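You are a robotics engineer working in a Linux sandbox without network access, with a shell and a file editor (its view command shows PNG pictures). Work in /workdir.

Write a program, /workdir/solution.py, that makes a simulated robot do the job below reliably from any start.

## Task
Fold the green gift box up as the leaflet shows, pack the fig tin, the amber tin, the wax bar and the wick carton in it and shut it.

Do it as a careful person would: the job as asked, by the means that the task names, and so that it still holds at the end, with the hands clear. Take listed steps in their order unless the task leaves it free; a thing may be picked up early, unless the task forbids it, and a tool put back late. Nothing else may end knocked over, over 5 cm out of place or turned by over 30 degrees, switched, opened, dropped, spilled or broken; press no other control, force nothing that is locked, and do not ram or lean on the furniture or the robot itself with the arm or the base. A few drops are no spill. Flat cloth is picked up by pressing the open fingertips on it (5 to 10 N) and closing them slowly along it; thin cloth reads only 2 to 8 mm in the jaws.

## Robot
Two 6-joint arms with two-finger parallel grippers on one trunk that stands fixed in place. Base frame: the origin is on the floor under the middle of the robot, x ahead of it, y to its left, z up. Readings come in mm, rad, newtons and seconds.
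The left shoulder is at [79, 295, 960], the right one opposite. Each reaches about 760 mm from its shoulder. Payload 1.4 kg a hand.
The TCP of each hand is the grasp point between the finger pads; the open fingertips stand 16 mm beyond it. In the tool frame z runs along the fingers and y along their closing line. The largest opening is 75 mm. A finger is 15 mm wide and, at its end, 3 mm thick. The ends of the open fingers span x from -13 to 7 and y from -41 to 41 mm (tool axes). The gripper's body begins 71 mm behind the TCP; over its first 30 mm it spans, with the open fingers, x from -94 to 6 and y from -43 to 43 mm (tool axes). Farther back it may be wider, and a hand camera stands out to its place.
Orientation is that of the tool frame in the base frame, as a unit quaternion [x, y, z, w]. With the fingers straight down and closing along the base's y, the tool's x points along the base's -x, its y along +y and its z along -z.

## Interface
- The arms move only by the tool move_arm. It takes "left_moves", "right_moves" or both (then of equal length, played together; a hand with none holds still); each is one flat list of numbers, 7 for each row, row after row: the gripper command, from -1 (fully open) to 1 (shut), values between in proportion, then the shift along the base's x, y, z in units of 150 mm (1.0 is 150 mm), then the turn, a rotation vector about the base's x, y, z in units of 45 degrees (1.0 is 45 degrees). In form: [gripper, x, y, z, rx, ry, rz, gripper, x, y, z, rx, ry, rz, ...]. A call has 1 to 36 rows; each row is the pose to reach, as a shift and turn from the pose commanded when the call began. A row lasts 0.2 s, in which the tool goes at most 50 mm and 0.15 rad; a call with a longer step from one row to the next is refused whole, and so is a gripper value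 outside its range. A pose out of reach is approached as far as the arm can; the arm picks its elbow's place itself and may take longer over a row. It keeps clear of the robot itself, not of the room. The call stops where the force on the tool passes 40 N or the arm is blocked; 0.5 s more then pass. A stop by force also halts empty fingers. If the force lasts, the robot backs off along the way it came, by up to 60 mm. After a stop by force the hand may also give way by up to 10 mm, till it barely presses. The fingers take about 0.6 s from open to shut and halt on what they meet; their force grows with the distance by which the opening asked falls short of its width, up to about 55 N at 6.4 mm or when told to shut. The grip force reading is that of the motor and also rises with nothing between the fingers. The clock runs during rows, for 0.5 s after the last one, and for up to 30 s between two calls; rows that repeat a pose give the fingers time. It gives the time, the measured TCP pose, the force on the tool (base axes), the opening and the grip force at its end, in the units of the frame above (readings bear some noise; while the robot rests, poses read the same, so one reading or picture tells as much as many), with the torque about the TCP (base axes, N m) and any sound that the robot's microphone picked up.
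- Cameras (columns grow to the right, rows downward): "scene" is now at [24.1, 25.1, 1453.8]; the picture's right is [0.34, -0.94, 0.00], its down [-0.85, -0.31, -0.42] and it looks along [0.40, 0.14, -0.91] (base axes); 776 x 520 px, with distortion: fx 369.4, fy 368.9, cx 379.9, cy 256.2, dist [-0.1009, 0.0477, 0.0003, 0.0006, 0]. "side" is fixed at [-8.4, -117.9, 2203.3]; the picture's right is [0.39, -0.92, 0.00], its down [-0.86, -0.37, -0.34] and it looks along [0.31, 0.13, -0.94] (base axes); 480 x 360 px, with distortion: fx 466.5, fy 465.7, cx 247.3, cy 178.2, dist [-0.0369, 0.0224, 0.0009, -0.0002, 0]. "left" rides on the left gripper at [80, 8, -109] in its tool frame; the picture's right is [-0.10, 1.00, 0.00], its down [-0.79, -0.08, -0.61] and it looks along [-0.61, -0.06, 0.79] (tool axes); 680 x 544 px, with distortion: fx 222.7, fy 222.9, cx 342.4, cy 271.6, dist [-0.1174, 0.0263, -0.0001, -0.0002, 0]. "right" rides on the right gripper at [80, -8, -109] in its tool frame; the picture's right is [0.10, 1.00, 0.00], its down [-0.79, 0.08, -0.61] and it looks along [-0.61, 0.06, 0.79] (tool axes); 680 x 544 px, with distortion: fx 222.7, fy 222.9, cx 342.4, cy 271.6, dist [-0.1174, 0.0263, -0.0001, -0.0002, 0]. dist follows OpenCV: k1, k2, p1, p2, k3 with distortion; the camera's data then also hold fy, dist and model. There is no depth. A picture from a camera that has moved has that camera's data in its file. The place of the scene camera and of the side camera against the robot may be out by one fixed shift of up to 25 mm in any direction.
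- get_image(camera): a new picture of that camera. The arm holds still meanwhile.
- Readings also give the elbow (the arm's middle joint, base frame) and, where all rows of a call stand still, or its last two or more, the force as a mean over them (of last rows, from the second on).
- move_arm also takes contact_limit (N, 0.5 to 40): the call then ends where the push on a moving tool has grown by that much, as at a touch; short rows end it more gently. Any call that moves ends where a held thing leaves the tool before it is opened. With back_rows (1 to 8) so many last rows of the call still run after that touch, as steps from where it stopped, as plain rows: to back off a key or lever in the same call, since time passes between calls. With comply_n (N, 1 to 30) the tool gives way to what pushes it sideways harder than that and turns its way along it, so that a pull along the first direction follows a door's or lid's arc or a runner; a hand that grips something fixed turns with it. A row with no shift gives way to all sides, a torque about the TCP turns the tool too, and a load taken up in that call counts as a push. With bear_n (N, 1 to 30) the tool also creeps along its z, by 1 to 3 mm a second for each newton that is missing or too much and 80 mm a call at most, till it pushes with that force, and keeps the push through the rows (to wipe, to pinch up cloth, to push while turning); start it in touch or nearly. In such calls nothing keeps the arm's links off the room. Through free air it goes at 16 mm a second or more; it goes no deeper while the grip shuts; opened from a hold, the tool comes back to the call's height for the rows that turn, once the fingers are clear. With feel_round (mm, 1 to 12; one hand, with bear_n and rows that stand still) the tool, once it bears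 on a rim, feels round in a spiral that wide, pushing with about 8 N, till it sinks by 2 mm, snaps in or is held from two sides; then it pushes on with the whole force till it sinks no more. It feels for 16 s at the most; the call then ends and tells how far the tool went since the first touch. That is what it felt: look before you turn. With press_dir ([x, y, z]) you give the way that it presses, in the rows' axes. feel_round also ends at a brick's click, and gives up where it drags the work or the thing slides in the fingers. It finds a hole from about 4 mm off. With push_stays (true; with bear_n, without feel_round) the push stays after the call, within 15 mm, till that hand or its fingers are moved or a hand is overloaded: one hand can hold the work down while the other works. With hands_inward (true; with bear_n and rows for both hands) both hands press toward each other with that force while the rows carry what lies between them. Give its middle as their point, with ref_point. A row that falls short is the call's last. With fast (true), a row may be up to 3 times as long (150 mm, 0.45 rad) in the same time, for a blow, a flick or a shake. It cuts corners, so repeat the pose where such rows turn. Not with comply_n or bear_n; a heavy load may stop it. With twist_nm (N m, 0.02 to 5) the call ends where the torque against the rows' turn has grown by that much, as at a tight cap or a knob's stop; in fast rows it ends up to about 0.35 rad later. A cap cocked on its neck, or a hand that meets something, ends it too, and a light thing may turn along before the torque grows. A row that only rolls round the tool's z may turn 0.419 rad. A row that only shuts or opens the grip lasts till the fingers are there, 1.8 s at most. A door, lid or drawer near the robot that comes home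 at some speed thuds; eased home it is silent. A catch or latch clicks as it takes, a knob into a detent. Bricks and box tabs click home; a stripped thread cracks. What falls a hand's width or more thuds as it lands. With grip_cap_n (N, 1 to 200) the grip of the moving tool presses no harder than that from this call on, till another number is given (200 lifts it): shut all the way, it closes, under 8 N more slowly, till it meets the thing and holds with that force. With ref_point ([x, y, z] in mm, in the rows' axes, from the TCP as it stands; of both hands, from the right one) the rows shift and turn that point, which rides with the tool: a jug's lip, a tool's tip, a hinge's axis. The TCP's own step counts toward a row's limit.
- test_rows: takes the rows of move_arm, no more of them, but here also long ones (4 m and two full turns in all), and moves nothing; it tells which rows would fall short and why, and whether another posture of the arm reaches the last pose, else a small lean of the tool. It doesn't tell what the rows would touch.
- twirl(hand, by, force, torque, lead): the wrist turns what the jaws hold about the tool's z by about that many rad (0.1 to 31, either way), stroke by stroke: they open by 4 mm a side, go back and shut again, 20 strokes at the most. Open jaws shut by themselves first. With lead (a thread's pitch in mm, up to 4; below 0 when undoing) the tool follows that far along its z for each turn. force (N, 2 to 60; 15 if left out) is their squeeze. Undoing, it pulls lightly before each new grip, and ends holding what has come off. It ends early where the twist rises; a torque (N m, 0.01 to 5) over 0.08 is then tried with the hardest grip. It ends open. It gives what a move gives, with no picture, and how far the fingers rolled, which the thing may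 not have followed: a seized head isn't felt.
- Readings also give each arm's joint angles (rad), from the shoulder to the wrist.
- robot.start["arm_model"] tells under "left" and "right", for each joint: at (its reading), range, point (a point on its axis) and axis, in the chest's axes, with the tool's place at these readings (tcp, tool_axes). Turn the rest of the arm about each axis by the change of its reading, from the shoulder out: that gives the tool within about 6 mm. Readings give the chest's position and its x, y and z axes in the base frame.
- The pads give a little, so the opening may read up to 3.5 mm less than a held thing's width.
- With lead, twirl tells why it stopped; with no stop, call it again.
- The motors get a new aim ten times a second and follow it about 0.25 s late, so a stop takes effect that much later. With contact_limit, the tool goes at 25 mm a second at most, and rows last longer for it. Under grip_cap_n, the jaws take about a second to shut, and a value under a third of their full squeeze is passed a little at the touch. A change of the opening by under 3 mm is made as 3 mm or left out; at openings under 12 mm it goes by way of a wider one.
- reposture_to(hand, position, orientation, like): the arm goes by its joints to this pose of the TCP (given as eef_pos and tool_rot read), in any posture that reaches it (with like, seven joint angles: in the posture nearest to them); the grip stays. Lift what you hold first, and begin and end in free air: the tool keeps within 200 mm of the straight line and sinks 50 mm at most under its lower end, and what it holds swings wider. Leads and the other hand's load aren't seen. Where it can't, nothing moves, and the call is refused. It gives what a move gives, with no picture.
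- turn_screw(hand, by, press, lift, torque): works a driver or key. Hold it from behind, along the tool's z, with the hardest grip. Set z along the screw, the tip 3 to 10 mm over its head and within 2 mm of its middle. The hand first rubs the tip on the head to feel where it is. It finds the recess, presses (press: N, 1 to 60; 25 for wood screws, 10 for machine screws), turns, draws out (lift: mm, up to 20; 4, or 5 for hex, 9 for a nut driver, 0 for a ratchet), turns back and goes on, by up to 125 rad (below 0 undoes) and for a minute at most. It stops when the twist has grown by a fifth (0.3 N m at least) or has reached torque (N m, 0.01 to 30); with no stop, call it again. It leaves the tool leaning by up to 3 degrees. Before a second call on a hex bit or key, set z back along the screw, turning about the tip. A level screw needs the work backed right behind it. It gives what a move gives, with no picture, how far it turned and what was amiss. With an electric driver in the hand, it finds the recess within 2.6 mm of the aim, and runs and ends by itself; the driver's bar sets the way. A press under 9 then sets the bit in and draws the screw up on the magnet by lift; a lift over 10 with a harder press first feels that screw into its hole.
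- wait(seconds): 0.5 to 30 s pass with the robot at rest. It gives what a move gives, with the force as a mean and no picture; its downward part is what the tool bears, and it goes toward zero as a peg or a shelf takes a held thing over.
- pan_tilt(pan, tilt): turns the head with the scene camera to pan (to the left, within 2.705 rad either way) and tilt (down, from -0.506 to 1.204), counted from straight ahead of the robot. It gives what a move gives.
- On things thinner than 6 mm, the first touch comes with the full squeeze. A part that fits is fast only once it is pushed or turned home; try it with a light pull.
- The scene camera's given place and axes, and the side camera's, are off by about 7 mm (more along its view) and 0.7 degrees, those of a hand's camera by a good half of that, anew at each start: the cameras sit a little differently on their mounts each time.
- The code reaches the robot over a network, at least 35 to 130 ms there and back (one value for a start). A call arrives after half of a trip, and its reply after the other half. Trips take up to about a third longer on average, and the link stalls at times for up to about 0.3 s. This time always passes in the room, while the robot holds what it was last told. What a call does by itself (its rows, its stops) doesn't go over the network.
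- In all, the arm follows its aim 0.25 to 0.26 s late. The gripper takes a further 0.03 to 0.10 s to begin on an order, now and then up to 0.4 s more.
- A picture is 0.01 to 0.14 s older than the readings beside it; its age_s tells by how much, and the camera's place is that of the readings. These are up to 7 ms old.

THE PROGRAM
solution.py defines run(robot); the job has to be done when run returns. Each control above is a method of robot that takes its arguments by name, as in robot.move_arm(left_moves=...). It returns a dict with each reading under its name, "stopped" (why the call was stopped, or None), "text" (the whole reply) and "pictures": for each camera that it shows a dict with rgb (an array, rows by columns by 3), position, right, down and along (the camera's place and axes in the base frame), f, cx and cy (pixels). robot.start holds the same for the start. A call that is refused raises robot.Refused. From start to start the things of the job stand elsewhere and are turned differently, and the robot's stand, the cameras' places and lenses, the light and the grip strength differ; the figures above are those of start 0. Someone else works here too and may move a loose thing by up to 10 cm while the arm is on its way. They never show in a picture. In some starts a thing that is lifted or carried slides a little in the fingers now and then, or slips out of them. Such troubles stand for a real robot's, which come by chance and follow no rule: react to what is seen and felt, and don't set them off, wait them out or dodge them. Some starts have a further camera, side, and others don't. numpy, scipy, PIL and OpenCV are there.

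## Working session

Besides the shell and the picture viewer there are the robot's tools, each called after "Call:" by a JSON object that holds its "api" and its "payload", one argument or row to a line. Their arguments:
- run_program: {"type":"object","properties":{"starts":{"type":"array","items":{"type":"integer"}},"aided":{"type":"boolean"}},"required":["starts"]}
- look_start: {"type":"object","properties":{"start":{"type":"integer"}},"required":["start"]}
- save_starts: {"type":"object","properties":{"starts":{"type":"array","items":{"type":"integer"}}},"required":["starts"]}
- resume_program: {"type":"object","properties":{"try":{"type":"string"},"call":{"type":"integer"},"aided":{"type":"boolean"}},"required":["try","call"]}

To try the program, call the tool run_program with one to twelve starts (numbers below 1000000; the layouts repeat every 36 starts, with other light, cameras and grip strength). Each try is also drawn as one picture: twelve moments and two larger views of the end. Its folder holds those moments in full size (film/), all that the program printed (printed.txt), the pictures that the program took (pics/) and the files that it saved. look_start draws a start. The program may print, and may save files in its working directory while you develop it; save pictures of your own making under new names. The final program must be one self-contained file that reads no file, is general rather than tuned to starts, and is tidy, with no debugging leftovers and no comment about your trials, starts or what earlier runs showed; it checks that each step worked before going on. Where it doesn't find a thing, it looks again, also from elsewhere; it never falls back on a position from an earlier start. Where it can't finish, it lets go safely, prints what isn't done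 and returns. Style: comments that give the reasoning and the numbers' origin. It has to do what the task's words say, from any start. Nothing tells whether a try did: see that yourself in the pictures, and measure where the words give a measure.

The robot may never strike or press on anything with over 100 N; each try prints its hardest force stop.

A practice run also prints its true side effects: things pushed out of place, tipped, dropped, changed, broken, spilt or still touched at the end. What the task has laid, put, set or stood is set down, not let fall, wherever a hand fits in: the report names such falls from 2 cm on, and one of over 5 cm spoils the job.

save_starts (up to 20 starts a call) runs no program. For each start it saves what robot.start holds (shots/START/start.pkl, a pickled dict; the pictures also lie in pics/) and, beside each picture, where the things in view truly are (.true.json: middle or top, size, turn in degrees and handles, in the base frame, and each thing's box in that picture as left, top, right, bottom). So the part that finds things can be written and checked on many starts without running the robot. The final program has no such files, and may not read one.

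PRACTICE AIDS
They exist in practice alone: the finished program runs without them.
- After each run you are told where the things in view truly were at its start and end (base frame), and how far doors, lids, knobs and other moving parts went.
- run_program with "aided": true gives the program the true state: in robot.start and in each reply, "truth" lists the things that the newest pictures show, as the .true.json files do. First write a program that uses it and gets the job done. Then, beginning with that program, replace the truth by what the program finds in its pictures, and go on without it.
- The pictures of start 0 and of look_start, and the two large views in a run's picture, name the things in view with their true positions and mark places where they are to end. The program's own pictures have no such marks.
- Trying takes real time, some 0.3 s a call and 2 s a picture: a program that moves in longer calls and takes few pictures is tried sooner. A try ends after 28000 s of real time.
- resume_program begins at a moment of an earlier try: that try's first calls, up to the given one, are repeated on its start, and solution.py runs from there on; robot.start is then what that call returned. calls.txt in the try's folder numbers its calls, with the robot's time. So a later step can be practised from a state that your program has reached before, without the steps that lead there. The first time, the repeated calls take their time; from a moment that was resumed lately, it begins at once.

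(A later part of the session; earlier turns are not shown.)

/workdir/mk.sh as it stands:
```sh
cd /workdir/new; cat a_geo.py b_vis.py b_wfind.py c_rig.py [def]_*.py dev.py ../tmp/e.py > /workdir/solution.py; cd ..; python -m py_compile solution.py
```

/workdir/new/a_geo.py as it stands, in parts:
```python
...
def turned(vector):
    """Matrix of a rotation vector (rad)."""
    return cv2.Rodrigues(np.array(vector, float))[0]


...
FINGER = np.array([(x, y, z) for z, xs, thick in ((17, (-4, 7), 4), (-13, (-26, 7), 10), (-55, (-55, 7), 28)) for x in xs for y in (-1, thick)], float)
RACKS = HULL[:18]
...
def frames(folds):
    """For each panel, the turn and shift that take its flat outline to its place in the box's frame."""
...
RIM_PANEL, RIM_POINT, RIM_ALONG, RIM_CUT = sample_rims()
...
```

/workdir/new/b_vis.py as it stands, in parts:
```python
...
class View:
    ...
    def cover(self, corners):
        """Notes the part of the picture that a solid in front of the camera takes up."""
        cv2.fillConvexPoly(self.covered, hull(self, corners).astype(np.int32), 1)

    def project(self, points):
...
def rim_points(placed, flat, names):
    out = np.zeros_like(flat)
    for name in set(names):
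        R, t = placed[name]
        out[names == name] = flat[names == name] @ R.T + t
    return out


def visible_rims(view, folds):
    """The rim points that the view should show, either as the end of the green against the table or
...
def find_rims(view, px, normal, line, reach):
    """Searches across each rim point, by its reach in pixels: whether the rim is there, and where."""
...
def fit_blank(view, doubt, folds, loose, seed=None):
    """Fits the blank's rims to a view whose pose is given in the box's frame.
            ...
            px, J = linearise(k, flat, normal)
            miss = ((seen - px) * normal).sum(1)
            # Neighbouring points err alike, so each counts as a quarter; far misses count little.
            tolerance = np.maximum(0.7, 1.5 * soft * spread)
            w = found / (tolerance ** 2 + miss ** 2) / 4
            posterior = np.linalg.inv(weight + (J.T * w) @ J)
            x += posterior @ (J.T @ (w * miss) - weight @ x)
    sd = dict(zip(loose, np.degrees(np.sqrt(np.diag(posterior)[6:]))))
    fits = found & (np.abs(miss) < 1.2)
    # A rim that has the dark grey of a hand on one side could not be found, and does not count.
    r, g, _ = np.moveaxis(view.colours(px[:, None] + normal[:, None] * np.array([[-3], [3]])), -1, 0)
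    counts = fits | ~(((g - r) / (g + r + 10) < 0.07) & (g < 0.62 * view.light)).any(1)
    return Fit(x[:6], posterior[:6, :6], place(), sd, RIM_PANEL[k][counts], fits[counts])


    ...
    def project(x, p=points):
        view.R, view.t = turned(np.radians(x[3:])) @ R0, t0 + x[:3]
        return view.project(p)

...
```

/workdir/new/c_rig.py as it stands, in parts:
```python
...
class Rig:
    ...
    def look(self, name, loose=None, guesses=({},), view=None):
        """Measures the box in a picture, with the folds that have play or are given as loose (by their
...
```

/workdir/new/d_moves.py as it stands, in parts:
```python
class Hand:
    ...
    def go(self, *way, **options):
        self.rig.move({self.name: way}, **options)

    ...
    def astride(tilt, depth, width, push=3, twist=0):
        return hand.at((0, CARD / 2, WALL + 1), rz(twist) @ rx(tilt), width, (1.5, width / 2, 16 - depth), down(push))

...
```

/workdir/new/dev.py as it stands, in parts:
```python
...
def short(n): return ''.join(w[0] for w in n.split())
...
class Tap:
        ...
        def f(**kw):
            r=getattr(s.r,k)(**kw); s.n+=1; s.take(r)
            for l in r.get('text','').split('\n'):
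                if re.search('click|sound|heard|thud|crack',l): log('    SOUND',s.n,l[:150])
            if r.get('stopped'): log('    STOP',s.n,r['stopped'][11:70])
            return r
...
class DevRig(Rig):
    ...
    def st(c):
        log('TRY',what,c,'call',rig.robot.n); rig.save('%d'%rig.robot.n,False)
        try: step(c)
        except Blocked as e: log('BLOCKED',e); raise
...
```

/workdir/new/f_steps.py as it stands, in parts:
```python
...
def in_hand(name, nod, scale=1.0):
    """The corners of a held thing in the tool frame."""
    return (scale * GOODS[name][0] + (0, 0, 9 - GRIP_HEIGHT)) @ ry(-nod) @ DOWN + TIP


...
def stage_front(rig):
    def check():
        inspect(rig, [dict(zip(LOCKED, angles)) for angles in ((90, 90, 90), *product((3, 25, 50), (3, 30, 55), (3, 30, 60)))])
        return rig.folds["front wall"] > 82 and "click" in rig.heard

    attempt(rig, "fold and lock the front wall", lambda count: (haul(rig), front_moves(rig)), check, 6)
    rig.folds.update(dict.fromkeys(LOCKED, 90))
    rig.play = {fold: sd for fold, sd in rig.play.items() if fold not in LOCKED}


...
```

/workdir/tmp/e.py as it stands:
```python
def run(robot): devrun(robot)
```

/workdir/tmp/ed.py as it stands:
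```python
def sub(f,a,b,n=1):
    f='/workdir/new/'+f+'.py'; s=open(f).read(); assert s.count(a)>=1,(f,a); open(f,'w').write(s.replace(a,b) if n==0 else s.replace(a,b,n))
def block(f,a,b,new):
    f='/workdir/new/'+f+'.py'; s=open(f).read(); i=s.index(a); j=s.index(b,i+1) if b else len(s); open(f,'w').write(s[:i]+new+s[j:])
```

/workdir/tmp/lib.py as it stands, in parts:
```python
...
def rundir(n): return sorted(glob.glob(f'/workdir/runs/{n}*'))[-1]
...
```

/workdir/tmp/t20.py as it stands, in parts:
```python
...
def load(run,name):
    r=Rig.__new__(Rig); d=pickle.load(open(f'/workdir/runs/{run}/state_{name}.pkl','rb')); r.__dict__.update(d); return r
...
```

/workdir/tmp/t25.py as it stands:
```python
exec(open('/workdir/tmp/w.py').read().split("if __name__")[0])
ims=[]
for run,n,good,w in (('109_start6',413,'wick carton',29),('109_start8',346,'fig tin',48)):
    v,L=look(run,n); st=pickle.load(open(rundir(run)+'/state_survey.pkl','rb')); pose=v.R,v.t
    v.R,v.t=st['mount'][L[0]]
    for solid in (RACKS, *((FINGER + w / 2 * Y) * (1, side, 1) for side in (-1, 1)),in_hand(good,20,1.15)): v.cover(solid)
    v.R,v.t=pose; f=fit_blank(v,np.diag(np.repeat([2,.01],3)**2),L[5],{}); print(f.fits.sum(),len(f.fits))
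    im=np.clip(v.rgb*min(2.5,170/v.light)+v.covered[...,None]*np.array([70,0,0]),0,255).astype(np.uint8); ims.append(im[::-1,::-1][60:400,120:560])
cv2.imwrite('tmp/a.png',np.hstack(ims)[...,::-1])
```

View /workdir/tmp/a.png

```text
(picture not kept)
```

```bash
cd /workdir && ./F 109_start8 26 24 | cut -c1-118 | grep -v "^[0-9]*  l .-6[4-7] -60 [4-9]\]"; echo; ./F 109_start9 30 22 | cut -c1-118| grep -v "^[0-9]*  l .-6[4-7] -60 [4-9]\]"
```

```text
190  l [-59 -60 36] is [-59 -61 40] F [-3 1 6] w13.9 g8  wt=95
191  l [-52 -60 12] is [-51 -61 16] F [-3 -3 5] w28.7 g1  iw=48 wt=98
192  l [-55 -60 11] is [-53 -61 11] F [-3 -3 4] w28.1 g1  iw=55 rfe=91
193  l [-59 -60 11] is [-57 -59 12] F [2 3 2] w20.5 g10  iw=73 wt=90
196  l [-61 -60 13] is [-63 -61 11] F [2 3 0] w12.2 g2  TIP [-55.4 3.4] [89.4 73.1 101.6] BOX[385 25 742 -87 0]
197  l [-64 -60 11] is [-63 -62 10] F [-4 -3 5] w13.2 g6  TIP [-56.1 3.3] [89.6 72.4 103.1]
199  l [-66 -60 10] is [-66 -61 8] F [-3 -1 4] w12.5 g2  TIP [-60.1 3.2] [89.8 72.3 107.9]
207  l [-62 -60 3] is [-66 -60 2] F [2 3 4] w11.9 g0  TIP [-59.2 3.2] [89.8 71.7 107.4]
208  l [-58 -60 7] is [-61 -63 4] F [-2 -1 -1] w20.1 g0  TIP [-58.8 3.3] [89.7 71.2 107.4]
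209  l [-62 55 70] is [-65 55 65] F [2 3 -1]  TIP [-58.6 3.3] [89.7 71.2 107.2]
   look 210 l  121/146 [5 -4 -0] box [387 21] -88 off [2 -5 -1] -1.4 wt=81(71) fw=89(90) iw=99(107) OFF
211  l [-61 55 50] is [-62 57 51] F [0 -1 3]  TIP [-58.4 3.3] [89.7 71.3 106.9]
212  l [-61 55 50] is [-63 56 50] F [0 1 11]  TIP [-58.4 3.3] [89.7 71.6 106.6]
213  l [-61 55 50] is [-63 56 49] F [-1 -0 17]  TIP [-58.4 3.3] [89.7 71.8 106.4]
214  l [-61 55 50] is [-64 53 47] F [-2 -1 25]  TIP [-58.3 3.2] [89.6 72.1 106.0]
215  l [-61 55 50] is [-64 51 42] F [-1 1 29]  TIP [-58.2 3.2] [89.6 72.2 105.8]
216  l [-61 55 90] is [-62 54 92] F [-0 0 -1]  TIP [-58.1 3.3] [89.6 71.6 106.2]
217  l [-204 -23 116] is [-203 -25 115] F [0 2 -1]  TIP [-57.9 3.3] [89.6 71.6 106.0]

179  l [-70 -60 55] is [-70 -60 57] F [-2 0 3] w41.6 g0  fw=89 iw=3 wt=27
180  l [-68 -60 50] is [-67 -60 52] F [-2 0 4] w41.9 g1  wt=32
181  l [-66 -60 47] is [-66 -60 50] F [-3 1 5] w37.8 g0  iw=6 wt=36
182  l [-63 -60 44] is [-64 -61 47] F [-3 0 7] w38.1 g2  iw=8 wt=44
183  l [-61 -60 41] is [-63 -61 45] F [-2 1 8] w35.4 g2  wt=52
184  l [-60 -60 41] is [-61 -61 44] F [-3 -0 5] w30.5 g0  iw=10 wt=66
185  l [-59 -60 39] is [-60 -61 43] F [-5 -1 11] w27.8 g1  iw=12 wt=69
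186  l [-58 -60 38] is [-59 -62 42] F [-5 0 13] w24.0 g2  iw=14 wt=71
187  l [-58 -60 36] is [-58 -61 42] F [-5 1 15] w21.1 g6  wt=73
188  l [-59 -60 36] is [-59 -61 43] F [-6 -0 10] w17.6 g8  iw=28 wt=75
190  l [-59 -60 36] is [-61 -60 41] F [-5 -1 9] w10.5 g45  iw=52 lfe=90 wt=99
191  l [-52 -60 12] is [-51 -60 12] F [-3 -3 4] w29.2 g2  rfe=91
192  l [-55 -60 11] is [-54 -60 9] F [-3 -3 3] w27.3 g2  iw=59
194  l [-59 -60 11] is [-61 -61 6] F [0 1 -0] w19.2 g1  TIP [-50.9 4.0] [89.0 74.8 94.5] BOX[392 6 741 -91 0]
195  l [-61 -60 13] is [-64 -61 7] F [3 2 -1] w12.7 g0  TIP [-56.7 3.3] [89.5 72.3 103.9]
196  l [-64 -60 11] is [-64 -61 8] F [-3 -3 3] w13.5 g5  TIP [-56.8 3.3] [89.6 72.1 104.2]
197  l [-66 -60 10] is [-67 -61 8] F [-4 -2 3] w13.0 g2  TIP [-59.6 3.2] [89.8 72.1 107.6]
```

```bash
cd /workdir && cat >> tmp/t25.py <<'E'
ims=[]
for run,n,good,w in (('109_start6',413,'wick carton',29),('109_start8',346,'fig tin',48),('109_start9',398,'fig tin',48),('109_start0',316,'fig tin',48)):
    v,L=look(run,n); st=pickle.load(open(rundir(run)+'/state_survey.pkl','rb')); pose=v.R,v.t
    v.R,v.t=st['mount'][L[0]]
    for solid in (RACKS, *((FINGER + w / 2 * Y) * (1, side, 1) for side in (-1, 1)),in_hand(good,20,1.15)): v.cover(solid)
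    v.R,v.t=pose; f=fit_blank(v,np.diag(np.repeat([2,.01],3)**2),L[5],{n:2 for n in ('back wall','lid','left side','right side','left back ear','right back ear')}); print(f.fits.sum(),len(f.fits),{short(n):round(f.folds[n]-L[6].get(n,0)) for n in f.folds})
    v.R,v.t=turned(f.correction[3:])@v.R,v.t+f.correction[:3]
    k,flat,normal,line=visible_rims(v,f.folds); px=v.project(rim_points(frames(f.folds),flat,RIM_PANEL[k]))
    found,off=find_rims(v,px,normal,line,np.full(len(k),5))
    for p in set(RIM_PANEL[k]):
        for l in (0,1):
            m=(RIM_PANEL[k]==p)&(line==l)
            if m.sum()>7: print('   ',p,'line'*l,m.sum(),found[m].sum(),off[m&found][::2])
E
python tmp/t25.py | cut -c1-150 | head -24
```

```text
117 184
96 139
118 177 {'fw': 1, 'wt': 1, 'iw': 0, 'bw': 1, 'l': -6, 'f': 2, 'ls': 1, 'lfe': 0, 'lbe': 0, 'lw': -1, 'rs': 2, 'rfe': 0, 'rbe': 0, 'rw': -2}
    left side line 25 25 [0 0 0 0 0 0 0 0 -0 -0 -0 -0 -0]
    right side  12 11 [-1 -1 -1 -0 -0 -0]
    right side line 18 18 [-0 -0 0 0 0 0 0 1 1]
    floor  42 28 [-0 0 0 0 0 0 0 0 0 0 0 0 0 0]
    left front ear line 9 0 []
    front wall  65 37 [-2 -1 -2 -2 -2 -2 -2 -2 -2 -2 -2 -2 -2 -1 -1 0 0 1 1]
142 156 {'fw': 1, 'wt': 0, 'iw': 0, 'bw': 1, 'l': 1, 'f': -6, 'ls': 1, 'lfe': 0, 'lbe': 0, 'lw': 4, 'rs': 2, 'rfe': 0, 'rbe': 0, 'rw': -2}
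    right back ear  10 9 [-1 -1 -0 0 1]
    right back ear line 12 12 [-1 1 0 1 -0 0]
    left side  20 20 [2 2 3 4 4 6 -1 -1 -1 -1]
    left side line 21 21 [-0 -0 -0 -0 0 0 0 0 0 0 0]
    left back ear  10 10 [1 0 -0 -1 -1]
    left back ear line 18 18 [0 -0 -0 0 -1 1 -1 1 0]
    right side  11 11 [-5 3 2 2 1 1]
    right side line 27 27 [-0 -0 -0 0 0 0 0 0 -0 -0 -0 -0 -0 -0]
    wall top  15 15 [-1 -0 -0 -0 -0 -0 0 -0]
    back wall  8 8 [0 0 1 3]
    front wall  16 16 [1 1 1 1 1 1 1 1]
166 177 {'fw': 1, 'wt': 1, 'iw': 0, 'bw': 4, 'l': 1, 'f': -3, 'ls': 2, 'lfe': 0, 'lbe': 0, 'lw': 2, 'rs': 1, 'rfe': 0, 'rbe': 0, 'rw': -3}
    right back ear  10 8 [-1 -1 -0 0]
    right back ear line 12 12 [-0 1 0 0 -0 -0]
```

```bash
cd /workdir && python - <<'E'
import sys; sys.path.insert(0,'tmp')
from ed import *
sub('b_vis','''    fits = found & (np.abs(miss) < 1.2)''','''    fits = found & (np.abs(miss) < np.maximum(1.2, 1.3 * np.linalg.norm(J[:, :3], axis=1)))''')
E
./F 109_start8 20 7 | cut -c1-100; echo; ./F 109_start9 14 13 | cut -c1-100; echo;  ./F 109_start9 24 20 1 | cut -c1-100; for s in 0 1 2 6 7; do ./F 109_start$s 30 30 | grep -E "^[0-9]+  l .-58 -60 7\]" | cut -c1-100; done
```

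```text
199  l [-66 -60 10] is [-66 -61 8] F [-3 -1 4] w12.5 g2  TIP [-60.1 3.2] [89.8 72.3 107.9]
200  l [-66 -60 9] is [-68 -61 8] F [-2 -2 5] w12.9 g3  TIP [-60.0 3.2] [89.8 72.2 107.9]
201  l [-66 -60 8] is [-67 -61 7] F [-1 0 6] w13.2 g6  TIP [-60.1 3.2] [89.8 72.2 108.0]
202  l [-67 -60 7] is [-67 -61 7] F [1 3 8] w13.9 g10  TIP [-60.1 3.2] [89.9 72.2 108.0]
203  l [-67 -60 6] is [-67 -61 7] F [0 3 7] w14.5 g12  TIP [-60.1 3.2] [90.0 72.0 108.2]
204  l [-67 -60 5] is [-66 -61 7] F [-2 -1 7] w13.5 g7  TIP [-60.1 3.2] [89.9 71.7 108.5]
206  l [-65 -60 4] is [-64 -61 3] F [-0 2 3] w11.9 g0  TIP [-59.3 3.2] [89.8 71.7 107.6]

197  l [-66 -60 10] is [-67 -61 8] F [-4 -2 3] w13.0 g2  TIP [-59.6 3.2] [89.8 72.1 107.6]
198  l [-66 -60 9] is [-69 -60 6] F [-2 -3 4] w13.2 g3  TIP [-60.1 3.2] [89.8 72.2 108.0]
199  l [-66 -60 8] is [-67 -60 6] F [1 3 5] w13.8 g7  TIP [-60.1 3.2] [89.8 72.2 108.0]
200  l [-67 -60 7] is [-68 -61 6] F [2 4 6] w14.3 g10  TIP [-60.1 3.2] [89.9 72.2 108.1]
201  l [-67 -60 6] is [-68 -61 5] F [1 3 6] w14.6 g13  TIP [-60.1 3.2] [90.0 72.0 108.3]
202  l [-67 -60 5] is [-66 -61 6] F [-4 -2 6] w13.2 g8  TIP [-60.1 3.2] [90.1 71.2 109.0]
204  l [-65 -60 4] is [-65 -60 4] F [2 4 3] w11.9 g1  TIP [-59.8 3.3] [89.8 71.3 108.5]
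205  l [-62 -60 3] is [-66 -59 3] F [2 3 4] w11.6 g0  TIP [-59.3 3.3] [89.8 71.4 107.9]
206  l [-58 -60 7] is [-59 -61 6] F [0 1 -1] w20.0 g1  TIP [-49.8 4.6] [88.9 71.1 96.7]
207  l [-62 55 70] is [-64 56 66] F [2 4 -1]  fw=52 iw=64 wt=52
   look 208 l  147/184 [5 -8 -2] box [384 21] -90 off [-8 15 -0] 1.4 fw=53(52) wt=54(52) iw=65(64) 
209  l [-204 -24 117] is [-205 -24 115] F [1 4 -1]  l=-0
   look 213 s  390/406  box [382 21] -90 off [-9 15 -0] 1.9 fw=51(52) wt=56(52) iw=61(64) 

228  l [-42 -60 52] is [-43 -60 48] F [-3 -1 -1] w65.1 g1  fw=82
229  l [-39 -60 52] is [-41 -59 49] F [-3 -1 -0] w65.1 g1  fw=88
230  l [-47 -60 46] is [-49 -59 43] F [-1 -0 3] w44.8 g0  
231  l [-48 -60 38] is [-48 -60 36] F [-4 -3 1] w38.1 g1  fw=90
232  l [-49 -60 31] is [-49 -60 32] F [-5 -3 2] w31.9 g1  iw=67 wt=58
233  l [-50 -60 20] is [-51 -60 24] F [-5 -3 3] w28.1 g2  iw=76 wt=66
234  l [-55 -60 11] is [-54 -62 6] F [-2 -3 2] w28.1 g1  TIP [-41.0 7.4] [90.0 68.5 88.2]
235  l [-59 -60 11] is [-61 -61 6] F [3 3 -1] w19.2 g1  TIP [-50.6 4.3] [90.0 69.8 98.9]
236  l [-61 -60 13] is [-63 -62 6] F [2 3 -2] w13.8 g0  TIP [-57.7 3.3] [89.6 71.6 105.7]
237  l [-64 -60 11] is [-64 -63 4] F [-2 -3 2] w13.0 g1  TIP [-57.8 3.3] [89.7 71.8 105.7]
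238  l [-66 -60 10] is [-66 -64 4] F [-4 -3 2] w12.7 g3  TIP [-60.1 3.2] [89.9 71.4 108.8]
239  l [-66 -60 9] is [-67 -62 4] F [-2 -2 3] w13.2 g5  TIP [-60.1 3.2] [89.9 71.4 108.8]
240  l [-66 -60 8] is [-67 -63 4] F [0 2 4] w13.5 g8  TIP [-60.1 3.2] [90.0 71.4 108.8]
241  l [-67 -60 7] is [-66 -63 4] F [1 2 4] w13.8 g10  TIP [-60.1 3.3] [90.0 71.1 109.1]
242  l [-67 -60 6] is [-67 -63 4] F [0 2 5] w14.3 g13  TIP [-60.1 3.3] [90.1 71.1 109.1]
243  l [-67 -60 5] is [-65 -63 4] F [-4 -4 4] w13.5 g8  TIP [-60.0 3.3] [90.1 70.4 109.7]
245  l [-65 -60 4] is [-65 -62 3] F [-0 0 2] w12.2 g0  TIP [-59.7 3.3] [89.8 70.9 108.8]
246  l [-62 -60 3] is [-65 -61 3] F [2 3 4] w12.2 g0  TIP [-59.6 3.3] [89.8 71.3 108.3]
247  l [-58 -60 7] is [-58 -63 4] F [-1 -1 -1] w20.2 g1  TIP [-48.8 4.9] [88.8 71.9 94.6]
248  l [-62 55 70] is [-63 55 65] F [2 4 -0]  fw=52 iw=65 wt=51 BOX[397 7 741 -94 0]
215  l [-58 -60 7] is [-61 -62 7] F [-2 -2 -0] w20.0 g0  TIP [-58.9 2.1] [90.3 82.7 96.4]
193  l [-58 -60 7] is [-61 -64 5] F [-2 -1 -0] w20.2 g0  TIP [-58.9 2.3] [90.3 80.7 98.4]
209  l [-58 -60 7] is [-61 -63 5] F [-2 -2 0] w19.6 g0  TIP [-58.9 2.4] [90.4 79.3 99.7]
203  l [-58 -60 7] is [-60 -64 6] F [-2 -1 -0] w19.5 g0  TIP [-58.9 2.3] [90.2 80.9 98.2]
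```

```bash
cd /workdir && grep -h "SAVED turn" runs/109_start[89]/log.txt; python - <<'E'
import sys; sys.path.insert(0,'tmp')
from ed import *
block('d_moves','    for tilt, depth, twist in ((6, 38, 0)','    hand.go(astride(2, 42, 20)','''    for tilt, depth, force, twist in ((6, 35, 0, 0), (9, 35, 0, 0), (9, 35, 0, 7), (9, 35, 0, 14), (9, 38, 6, 14), (9, 40, 12, 14), (9, 41, 18, 14),
                                      (9, 42, 14, 7), (6, 45, 6, 0), (2, 46, 3, 0)):
        hand.go(astride(tilt, depth, 12.5, force, twist), turn=0.02, rest=2)
''')
E
echo "def run(robot): devrun(robot,('109_start9','turn'),'front')" > tmp/e.py; sed -i 's/check, 6)$/check, 1)/' new/f_steps.py; sh mk.sh; sed -i 's/check, 1)$/check, 6)/' new/f_steps.py; grep -n "check, [0-9]" new/f_steps.py
```

```text
SAVED turn at call 155
SAVED turn at call 154
487:    attempt(rig, "fold and lock the front wall", lambda count: (haul(rig), front_moves(rig)), check, 6)
535:    attempt(rig, "shut the lid", lambda count: shut_moves(rig), check, 3)
```

Call:
{"api": "resume_program", "payload": {
  "try": "109_start9",
  "call": 154,
  "aided": true
}}

```text
start 9: the program ran to its end; ended at 432 s after 68 calls; force stops 0; side effects: none; picture: runs/110_start9/film.png
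truly, at the start (base frame, mm): green gift box middle [320.0, -16.0, 741.0], turned -79.0 degrees; fig tin middle [387.0, -310.0, 749.0], turned 8.0 degrees; green gift box inside top [322.0, -16.0, 742.0], turned -79.0 degrees; amber tin middle [301.0, -214.0, 749.0], turned -139.0 degrees; wax bar middle [429.0, 226.0, 749.0], turned -132.0 degrees; wick carton middle [262.0, 250.0, 749.0], turned -155.0 degrees; green gift box right side middle [341.0, -125.0, 741.0], turned to 0.0 degrees (shut 90.0, open 0.0); green gift box left side middle [300.0, 93.0, 741.0], turned to -0.0 degrees (shut 90.0, open 0.0); green gift box right front ear middle [250.0, -142.0, 741.0], turned to -0.0 degrees (shut 90.0, open 0.0); green gift box left back ear middle [388.0, 109.0, 741.0], turned to 0.0 degrees (shut 90.0, open 0.0); green gift box left front ear middle [209.0, 75.0, 741.0], turned to -0.0 degrees (shut 90.0, open 0.0); green gift box front wall middle [232.0, -33.0, 741.0], turned to -0.0 degrees (shut 90.0, open 0.0); green gift box right back ear middle [428.0, -108.0, 741.0], turned to 0.0 degrees (shut 90.0, open 0.0); green gift box wall top middle [205.0, -38.0, 741.0], turned to -0.0 degrees (shut 90.0, open 0.0); green gift box inner wall middle [179.0, -43.0, 741.0], turned to -0.0 degrees (shut 90.0, open 0.0); green gift box back wall middle [409.0, 0.0, 741.0], turned to -0.0 degrees (shut 90.0, open 0.0)
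truly, at the end (base frame, mm): green gift box middle [392.0, 4.0, 741.0], turned 178.0 degrees; fig tin middle [313.0, -329.0, 749.0], turned -97.0 degrees; green gift box inside top [392.0, 3.0, 743.0], turned 178.0 degrees; amber tin middle [238.0, -269.0, 749.0], turned 146.0 degrees; wax bar middle [475.0, 244.0, 749.0], turned 73.0 degrees; wick carton middle [262.0, 250.0, 749.0], turned -155.0 degrees; green gift box lid flap middle [382.0, -252.0, 741.0], turned to -0.0 degrees (shut 90.0, open 0.0); green gift box lid middle [385.0, -171.0, 741.0], turned to 0.0 degrees (shut 90.0, open 0.0); green gift box right lid wing middle [285.0, -170.0, 741.0], turned to 0.7 degrees (shut 90.0, open 0.0); green gift box wall top middle [395.0, 67.0, 790.0], turned to 89.3 degrees (shut 90.0, open 0.0); green gift box front wall middle [395.0, 70.0, 766.0], turned to 89.4 degrees (shut 90.0, open 0.0); green gift box inner wall middle [394.0, 64.0, 766.0], turned to 89.8 degrees (shut 90.0, open 0.0); green gift box left lid wing middle [485.0, -178.0, 742.0], turned to 1.0 degrees (shut 90.0, open 0.0); green gift box left front ear middle [452.0, 65.0, 766.0], turned to 89.6 degrees (shut 90.0, open 0.0); green gift box back wall middle [388.0, -86.0, 741.0], turned to -0.0 degrees (shut 90.0, open 0.0); green gift box right back ear middle [331.0, -56.0, 765.0], turned to 90.6 degrees (shut 90.0, open 0.0)
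truly, parts that move: green gift box right side turns from 90 (shut) to 0 (open) degrees: 0 at the start, 0 to 161.2 on the way, 91.6 at the end; green gift box left side turns from 90 (shut) to 0 (open) degrees: -0 at the start, -0 to 160.2 on the way, 89.4 at the end; green gift box right front ear turns from 90 (shut) to 0 (open) degrees: -0 at the start, -76.1 to 172 on the way, 89.6 at the end; green gift box left back ear turns from 90 (shut) to 0 (open) degrees: 0 at the start, -72.6 to 172 on the way, 91.9 at the end; green gift box left front ear turns from 90 (shut) to 0 (open) degrees: -0 at the start, -72.7 to 171.9 on the way, 89.6 at the end; green gift box front wall turns from 90 (shut) to 0 (open) degrees: -0 at the start, -0 to 90.6 on the way, 89.4 at the end; green gift box right back ear turns from 90 (shut) to 0 (open) degrees: 0 at the start, -76.1 to 169.8 on the way, 90.6 at the end; green gift box wall top turns from 90 (shut) to 0 (open) degrees: -0 at the start, -0 to 100.8 on the way, 89.3 at the end
```

```bash
cd /workdir && ./F 110 26 22
```

```text
191  l [-52 -60 12] is [-52 -61 11] F [-3 -3 4] w28.4 g1  iw=51
192  l [-55 -60 11] is [-54 -61 8] F [-3 -2 3] w28.4 g2  iw=57
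194  l [-59 -60 11] is [-60 -59 8] F [3 2 0] w20.2 g1  TIP [-50.0 3.5] [90.5 77.7 90.6] BOX[391 3 741 -92 0]
195  l [-61 -60 13] is [-61 -59 8] F [4 3 0] w12.7 g4  TIP [-54.9 3.4] [90.5 71.7 102.4]
196  l [-64 -60 14] is [-62 -60 8] F [-3 -2 1] w13.5 g7  TIP [-55.6 3.4] [90.5 71.2 103.7]
198  l [-66 -60 14] is [-66 -61 9] F [-4 -2 -1] w12.4 g1  TIP [-59.9 2.9] [90.5 73.8 106.3]
199  l [-66 -60 14] is [-67 -60 9] F [0 1 0] w13.2 g5  TIP [-60.0 2.8] [90.5 75.0 105.3]
200  l [-66 -60 14] is [-66 -60 9] F [1 3 0] w14.0 g11  TIP [-60.1 2.8] [90.5 75.6 104.8]
201  l [-66 -60 11] is [-66 -60 8] F [1 3 6] w14.0 g11  TIP [-60.0 2.8] [90.5 75.7 104.6]
202  l [-66 -60 9] is [-66 -60 7] F [0 1 11] w14.3 g11  TIP [-60.0 2.7] [90.5 76.2 104.1]
203  l [-66 -60 8] is [-66 -60 5] F [1 1 15] w14.3 g12  TIP [-60.1 2.6] [90.5 77.3 103.1]
204  l [-67 -60 7] is [-65 -60 5] F [-2 -1 8] w13.2 g5  TIP [-60.0 2.5] [90.5 78.7 101.7]
206  l [-65 -60 4] is [-64 -60 4] F [2 3 4] w12.2 g0  TIP [-59.0 2.4] [90.4 79.3 99.9]
207  l [-62 -60 3] is [-64 -58 4] F [3 3 2] w12.2 g0  TIP [-58.9 2.4] [90.3 79.5 99.6] BOX[392 5 741 -91 0]
208  l [-58 -60 7] is [-61 -62 5] F [-1 -1 -1] w20.2 g0  TIP [-58.9 2.4] [90.3 79.6 99.5]
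209  l [-62 55 70] is [-65 53 64] F [-0 0 0]  TIP [-58.9 2.4] [90.2 79.7 99.3]
   look 210 l  137/140 [4 -7 -1] box [383 20] -89 off [-9 15 -0] 1.7 fw=90(90) iw=99(99) wt=81(80) 
211  l [-61 55 50] is [-63 55 49] F [0 -1 2]  TIP [-58.8 2.4] [90.2 79.9 99.1]
212  l [-61 55 50] is [-63 54 47] F [0 1 9] ['heard: click, click'] TIP [-58.9 2.0] [90.1 83.9 95.2]
213  l [-61 55 50] is [-62 52 45] F [1 2 16]  TIP [-58.9 1.8] [90.1 85.4 93.7]
214  l [-61 55 50] is [-63 50 42] F [0 2 22]  TIP [-58.8 1.5] [90.2 88.7 90.4]
215  l [-61 55 50] is [-62 49 39] F [-0 0 27]  TIP [-58.9 1.4] [90.2 89.3 89.9]
```

```bash
cd /workdir && python - <<'E'
import sys; sys.path.insert(0,'tmp')
from ed import *
sub('d_moves','''(9, 35, 0, 7), (9, 35, 0, 14), (9, 38, 6, 14), (9, 40, 12, 14), (9, 41, 18, 14),
                                      (9, 42, 14, 7)''','''(9, 35, 0, -5), (9, 35, 0, -10), (9, 38, 6, -10), (9, 40, 12, -10), (9, 41, 16, -10),
                                      (9, 42, 12, -5)''')
E
echo "def run(robot): devrun(robot,('109_start8','turn'),'front')" > tmp/e.py; sed -i 's/check, 6)$/check, 1)/' new/f_steps.py; sh mk.sh; sed -i 's/check, 1)$/check, 6)/' new/f_steps.py
```

```text
(no output)
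```

Call:
{"api": "resume_program", "payload": {
  "try": "109_start8",
  "call": 155,
  "aided": true
}}

```text
start 8: the program ran to its end; ended at 451 s after 67 calls; force stops 0; side effects: none; picture: runs/111_start8/film.png
truly, at the start (base frame, mm): green gift box middle [397.0, -114.0, 741.0], turned -101.0 degrees; fig tin middle [461.0, -307.0, 749.0], turned 156.0 degrees; green gift box inside top [399.0, -115.0, 742.0], turned -101.0 degrees; amber tin middle [269.0, -334.0, 749.0], turned 68.0 degrees; wax bar middle [468.0, 130.0, 749.0], turned 54.0 degrees; wick carton middle [256.0, 108.0, 749.0], turned 127.0 degrees; slat thirty of the second blind middle [112.0, 555.0, 944.0], turned to 0.0 degrees (shut -45.0, open 35.0); green gift box right front ear middle [286.0, -205.0, 741.0], turned to -0.0 degrees (shut 90.0, open 0.0); slat twenty-nine of the second blind middle [112.0, 555.0, 989.0], turned to 0.0 degrees (shut -45.0, open 35.0); slat thirty-one of the second blind middle [112.0, 555.0, 899.0], turned to 0.0 degrees (shut -45.0, open 35.0); slat twenty-eight of the second blind middle [112.0, 555.0, 1035.0], turned to 0.0 degrees (shut -45.0, open 35.0); green gift box right side middle [376.0, -223.0, 741.0], turned to -0.0 degrees (shut 90.0, open 0.0); slat thirty-two of the second blind middle [112.0, 555.0, 854.0], turned to 0.0 degrees (shut -45.0, open 35.0); slat twenty-seven of the second blind middle [112.0, 555.0, 1080.0], turned to 0.0 degrees (shut -45.0, open 35.0); slat thirty-three of the second blind middle [112.0, 555.0, 809.0], turned to 0.0 degrees (shut -45.0, open 35.0); green gift box front wall middle [309.0, -97.0, 741.0], turned to -0.0 degrees (shut 90.0, open 0.0)
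truly, at the end (base frame, mm): green gift box middle [386.0, 21.0, 741.0], turned -178.0 degrees; fig tin middle [542.0, -312.0, 749.0], turned 51.0 degrees; green gift box inside top [386.0, 20.0, 743.0], turned -178.0 degrees; amber tin middle [269.0, -334.0, 749.0], turned 68.0 degrees; wax bar middle [515.0, 203.0, 749.0], turned -44.0 degrees; wick carton middle [234.0, 223.0, 749.0], turned -104.0 degrees; green gift box lid flap middle [395.0, -235.0, 741.0], turned to -0.0 degrees (shut 90.0, open 0.0); green gift box lid middle [392.0, -154.0, 741.0], turned to -0.0 degrees (shut 90.0, open 0.0); green gift box right lid wing middle [292.0, -161.0, 741.0], turned to 0.6 degrees (shut 90.0, open 0.0); green gift box wall top middle [384.0, 84.0, 790.0], turned to 89.2 degrees (shut 90.0, open 0.0); green gift box front wall middle [383.0, 87.0, 766.0], turned to 89.4 degrees (shut 90.0, open 0.0); green gift box right front ear middle [327.0, 82.0, 765.0], turned to 89.6 degrees (shut 90.0, open 0.0); green gift box inner wall middle [384.0, 81.0, 766.0], turned to 90.0 degrees (shut 90.0, open 0.0); green gift box left lid wing middle [493.0, -153.0, 742.0], turned to 1.1 degrees (shut 90.0, open 0.0); green gift box left front ear middle [441.0, 86.0, 766.0], turned to 89.6 degrees (shut 90.0, open 0.0); green gift box back wall middle [389.0, -69.0, 741.0], turned to 0.0 degrees (shut 90.0, open 0.0)
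truly, parts that move: slat thirty of the second blind turns from -45 (shut) to 35 (open) degrees: 0 at the start, 0 to 0 on the way, 0 at the end; green gift box right front ear turns from 90 (shut) to 0 (open) degrees: -0 at the start, -75.2 to 172 on the way, 89.6 at the end; slat twenty-nine of the second blind turns from -45 (shut) to 35 (open) degrees: 0 at the start, 0 to 0 on the way, 0 at the end; slat thirty-one of the second blind turns from -45 (shut) to 35 (open) degrees: 0 at the start, 0 to 0 on the way, 0 at the end; slat twenty-eight of the second blind turns from -45 (shut) to 35 (open) degrees: 0 at the start, 0 to 0 on the way, 0 at the end; green gift box right side turns from 90 (shut) to 0 (open) degrees: -0 at the start, -0 to 160.8 on the way, 91.6 at the end; slat thirty-two of the second blind turns from -45 (shut) to 35 (open) degrees: 0 at the start, 0 to 0 on the way, 0 at the end; slat twenty-seven of the second blind turns from -45 (shut) to 35 (open) degrees: 0 at the start, 0 to 0 on the way, 0 at the end
```

```bash
cd /workdir && ./F 111 24 19
```

```text
195  l [-59 -60 11] is [-62 -58 7] F [2 2 -1] w19.1 g0  TIP [-58.9 2.5] [89.5 79.0 100.0] BOX[385 22 741 -87 0]
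196  l [-61 -60 13] is [-64 -62 8] F [3 3 -1] w12.2 g0  TIP [-58.9 2.5] [89.6 79.5 99.5]
197  l [-64 -60 14] is [-64 -59 14] F [-3 -3 0] w12.2 g0  TIP [-58.9 2.4] [89.5 80.0 99.0]
198  l [-66 -60 14] is [-66 -60 14] F [-4 -3 1] w12.5 g2  TIP [-59.7 2.3] [89.6 81.0 99.0]
199  l [-66 -60 14] is [-66 -58 14] F [-2 0 1] w13.5 g6  TIP [-60.1 2.2] [90.1 81.4 99.1]
200  l [-66 -60 14] is [-66 -58 14] F [-1 3 1] w14.5 g12  TIP [-60.1 2.2] [90.5 81.7 98.8]
201  l [-66 -60 11] is [-66 -57 14] F [-0 3 9] w14.5 g12  TIP [-60.1 2.1] [90.5 81.9 98.6]
202  l [-66 -60 9] is [-66 -57 13] F [0 3 15] w14.5 g13  TIP [-60.0 2.1] [90.5 82.3 98.1]
203  l [-66 -60 8] is [-66 -57 12] F [-3 -1 18] w14.5 g13 ['heard: click, click'] TIP [-60.1 2.1] [90.5 82.6 97.9]
204  l [-67 -60 7] is [-65 -57 12] F [-1 0 8] w13.2 g5  TIP [-60.0 2.1] [90.5 82.6 97.8]
206  l [-65 -60 4] is [-65 -57 3] F [2 3 4] w12.2 g0  TIP [-59.6 2.0] [90.4 83.0 97.0]
207  l [-62 -60 3] is [-64 -56 3] F [1 2 1] w12.2 g0  TIP [-59.1 2.0] [90.4 83.0 96.4]
208  l [-58 -60 7] is [-61 -63 3] F [-2 -1 -1] w20.1 g0  TIP [-58.8 2.0] [90.3 83.0 96.0]
209  l [-62 55 70] is [-66 56 66] F [2 4 -0]  TIP [-58.8 2.1] [90.2 83.0 96.0]
   look 210 l  142/142 [3 -6 -1] box [386 18] -89 off [-0 -3 -2] -1.6 fw=91(90) iw=99(96) wt=82(83) 
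211  l [-61 55 50] is [-62 55 50] F [1 0 2]  TIP [-58.8 2.1] [90.1 83.0 96.0]
212  l [-61 55 50] is [-64 55 48] F [1 -0 9]  TIP [-58.9 2.1] [90.1 83.1 96.0]
213  l [-61 55 50] is [-63 54 47] F [0 2 18]  TIP [-58.9 1.4] [90.4 89.1 90.1]
214  l [-61 55 50] is [-64 52 45] F [-1 -0 25]  TIP [-58.8 1.4] [90.4 89.1 90.0]
```

```bash
cd /workdir && ./T 109_start7 "TRY fold the left back ear 0" "TRY fold the left back ear 1" 9 130; ./T 109_start1 "TRY crease the right wing 0" "TRY crease the right wing 1" 13 110;  ./T 109_start1 "TRY pack the wax bar 0" "TRY pack the wax bar 1" 20 110 | head -9; ./T 109_start0 "TRY pack the amber tin 0" "TRY pack the amber tin 1" 14 110 | head -8
```

```text
102  r [-62 -10 0] is [-66 -10 -0] F [1 -0 18]  
103  l [81 130 22] is [81 130 22] F [-2 0 1]  
104  l [23 72 22] is [19 80 16] F [4 -3 -1]  lbe=172 ls=76
105  l [88 52 22] is [86 56 22] F [-2 1 1]  lbe=92
106  r [-30 -224 117] is [-31 -225 116] F [-3 1 -0]  
107  l [-28 225 117] is [-29 227 115] F [3 -0 -1]  
   look 108 s  331/349  box [388 0] 0 off [7 -16 -2] -1.8 ls=79(76) lbe=49(92) OFF
  => fold the left back ear False | rfe=-34 ls=76 rs=89 lbe=92 lfe=92 rbe=-34
TRY fold the left back ear 1 call 108
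TRY pack the amber tin 0 call 321
322  r [358 -64 55] is [360 -65 53] F [-1 2 1] w71.4 g0  
   sight 323 amber tin 0.97 [319 -300 27] off [0 -7] z 749.0 tilt 0
324  r [357 -64 12] is [358 -68 9] F [1 1 2] w71.4 g0  
325  r [357 -64 3] is [358 -69 1] F [0 0 4] w71.4 g0  
326  r [357 -64 3] is [358 -69 0] F [0 -1 2] w0.0 g0  
BLOCKED the amber tin is not between the fingers
327  r [358 -69 0] is [359 -69 -0] F [-1 1 8] w0.0 g0  
```

```bash
cd /workdir && ./T 109_start0 "TRY fold the right side 0" "TRY fold the right side 1" 16 110;  ./T 109_start2 "TRY fold the right side 0" "TRY fold the right side 1" 8 120
```

```text
   look 46 r  133/141 [4 1 -2] box [458 71] -49 off [-6 5 -1] 0.6 rs=14(14) 
47  r [0 -127 1] is [3 -130 6] F [2 -9 3]  
48  r [0 -115 26] is [3 -122 22] F [2 -7 -0]  rs=34
49  r [0 -75 34] is [0 -78 32] F [0 -5 1]  rs=103
50  r [-0 -66 30] is [1 -79 18] F [-0 -8 3]  rs=109
51  r [0 -59 23] is [-1 -86 -1] F [1 -10 6]  rs=74
52  r [0 -54 16] is [-1 -86 -2] F [2 -16 15]  
53  r [0 -52 11] is [-1 -86 -2] F [2 -20 20]  BOX[466 67 741 -50 0]
54  r [0 -52 11] is [-1 -86 -2] F [2 -18 16]  rs=76
55  r [0 -52 11] is [-1 -86 -2] F [2 -16 16]  
56  r [0 -113 27] is [-0 -114 26] F [-1 0 -1]  rs=56
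57  r [160 -268 116] is [160 -270 114] F [-2 -2 -0]  
58  l [-182 25 116] is [-182 26 115] F [2 3 -0]  
   look 59 s  285/296  box [460 73] -49 off [-6 6 -1] 1.0 rs=57(56) rbe=-2(0) rfe=-1(0) 
  => fold the right side False | rs=56
TRY fold the right side 1 call 59
24  r [-0 -103 11] is [-0 -102 11] F [-0 1 1] w74.9 g0  
   look 25 r RAISED 116/188 [0 0 0] box [448 -45] 19 off [-6 -1 -2] -0.0  
BLOCKED the box is not as expected
26  r [-0 -102 11] is [-0 -102 11] F [1 -0 1] w74.9 g0  
27  r [-143 -140 117] is [-142 -141 115] F [4 -0 -1] w74.9 g0  
   look 28 s  303/306  box [448 -46] 19 off [-6 -2 -2] 0.1 rfe=-2(-0) rs=-0(-0) rbe=-1(0) 
  => fold the right side False | 
TRY fold the right side 1 call 28
```

```bash
cd /workdir; ls; wc -l new/*.py; cat mk.sh; cat tmp/e.py; cat R S T
```

```text
D
F
L
R
S
T
__pycache__
mk.sh
new
old1
pics
runs
shots
solution.py
src
start0
tmp
   254 new/a_geo.py
   227 new/b_vis.py
   159 new/b_wfind.py
   322 new/c_rig.py
   411 new/d_moves.py
   113 new/dev.py
   112 new/e_plan.py
   539 new/f_steps.py
  2137 total
cd /workdir/new; cat a_geo.py b_vis.py b_wfind.py c_rig.py [def]_*.py dev.py ../tmp/e.py > /workdir/solution.py; cd ..; python -m py_compile solution.py
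def run(robot): devrun(robot,('109_start8','turn'),'front')
#!/bin/sh
# R run : short report of a batch
for d in runs/${1}_*; do echo "== $d $(grep -E '^END' $d/log.txt | cut -c1-110)"; grep -E "^(TRY.* [1-9] call|BLOCKED)" $d/log.txt | cut -c1-70 | awk '{printf "%s; ",$0} END{if(NR)print ""}' | cut -c1-${2:-420}; grep -oE "the [a-z ]+ leant on[^']*" $d/log.txt | sort | uniq -c | head -3; grep FINAL $d/log.txt | sed 's/[lr][fb]e=[0-9]* //g; s/[lr]s=[0-9]* //g' | cut -c1-170; done
#!/bin/sh
# S run : short summary of each start of a run
for d in /workdir/runs/${1}*; do echo "== $(basename $d)"; grep -E "^(PLAN|BLOCKED|END|FINAL|LIMIT|SAVED)|False|STOP|OFF|RAISED|NONE|thud|crack|File" $d/log.txt | grep -v "left the tool" | cut -c1-${2:-150} | awk '/^SAVED/{s=s" "$2":"$5;next}{print}END{print s}' | head -${3:-30}; done
#!/bin/sh
# T run from-pattern to-pattern [tail]
d=$(ls -d /workdir/runs/${1}* | tail -1); awk "/$2/,/$3/" $d/log.txt | sed 's/ w0.0 g[34].//; s/^ \. //' | cut -c1-${5:-105} | tail -${4:-30}
```

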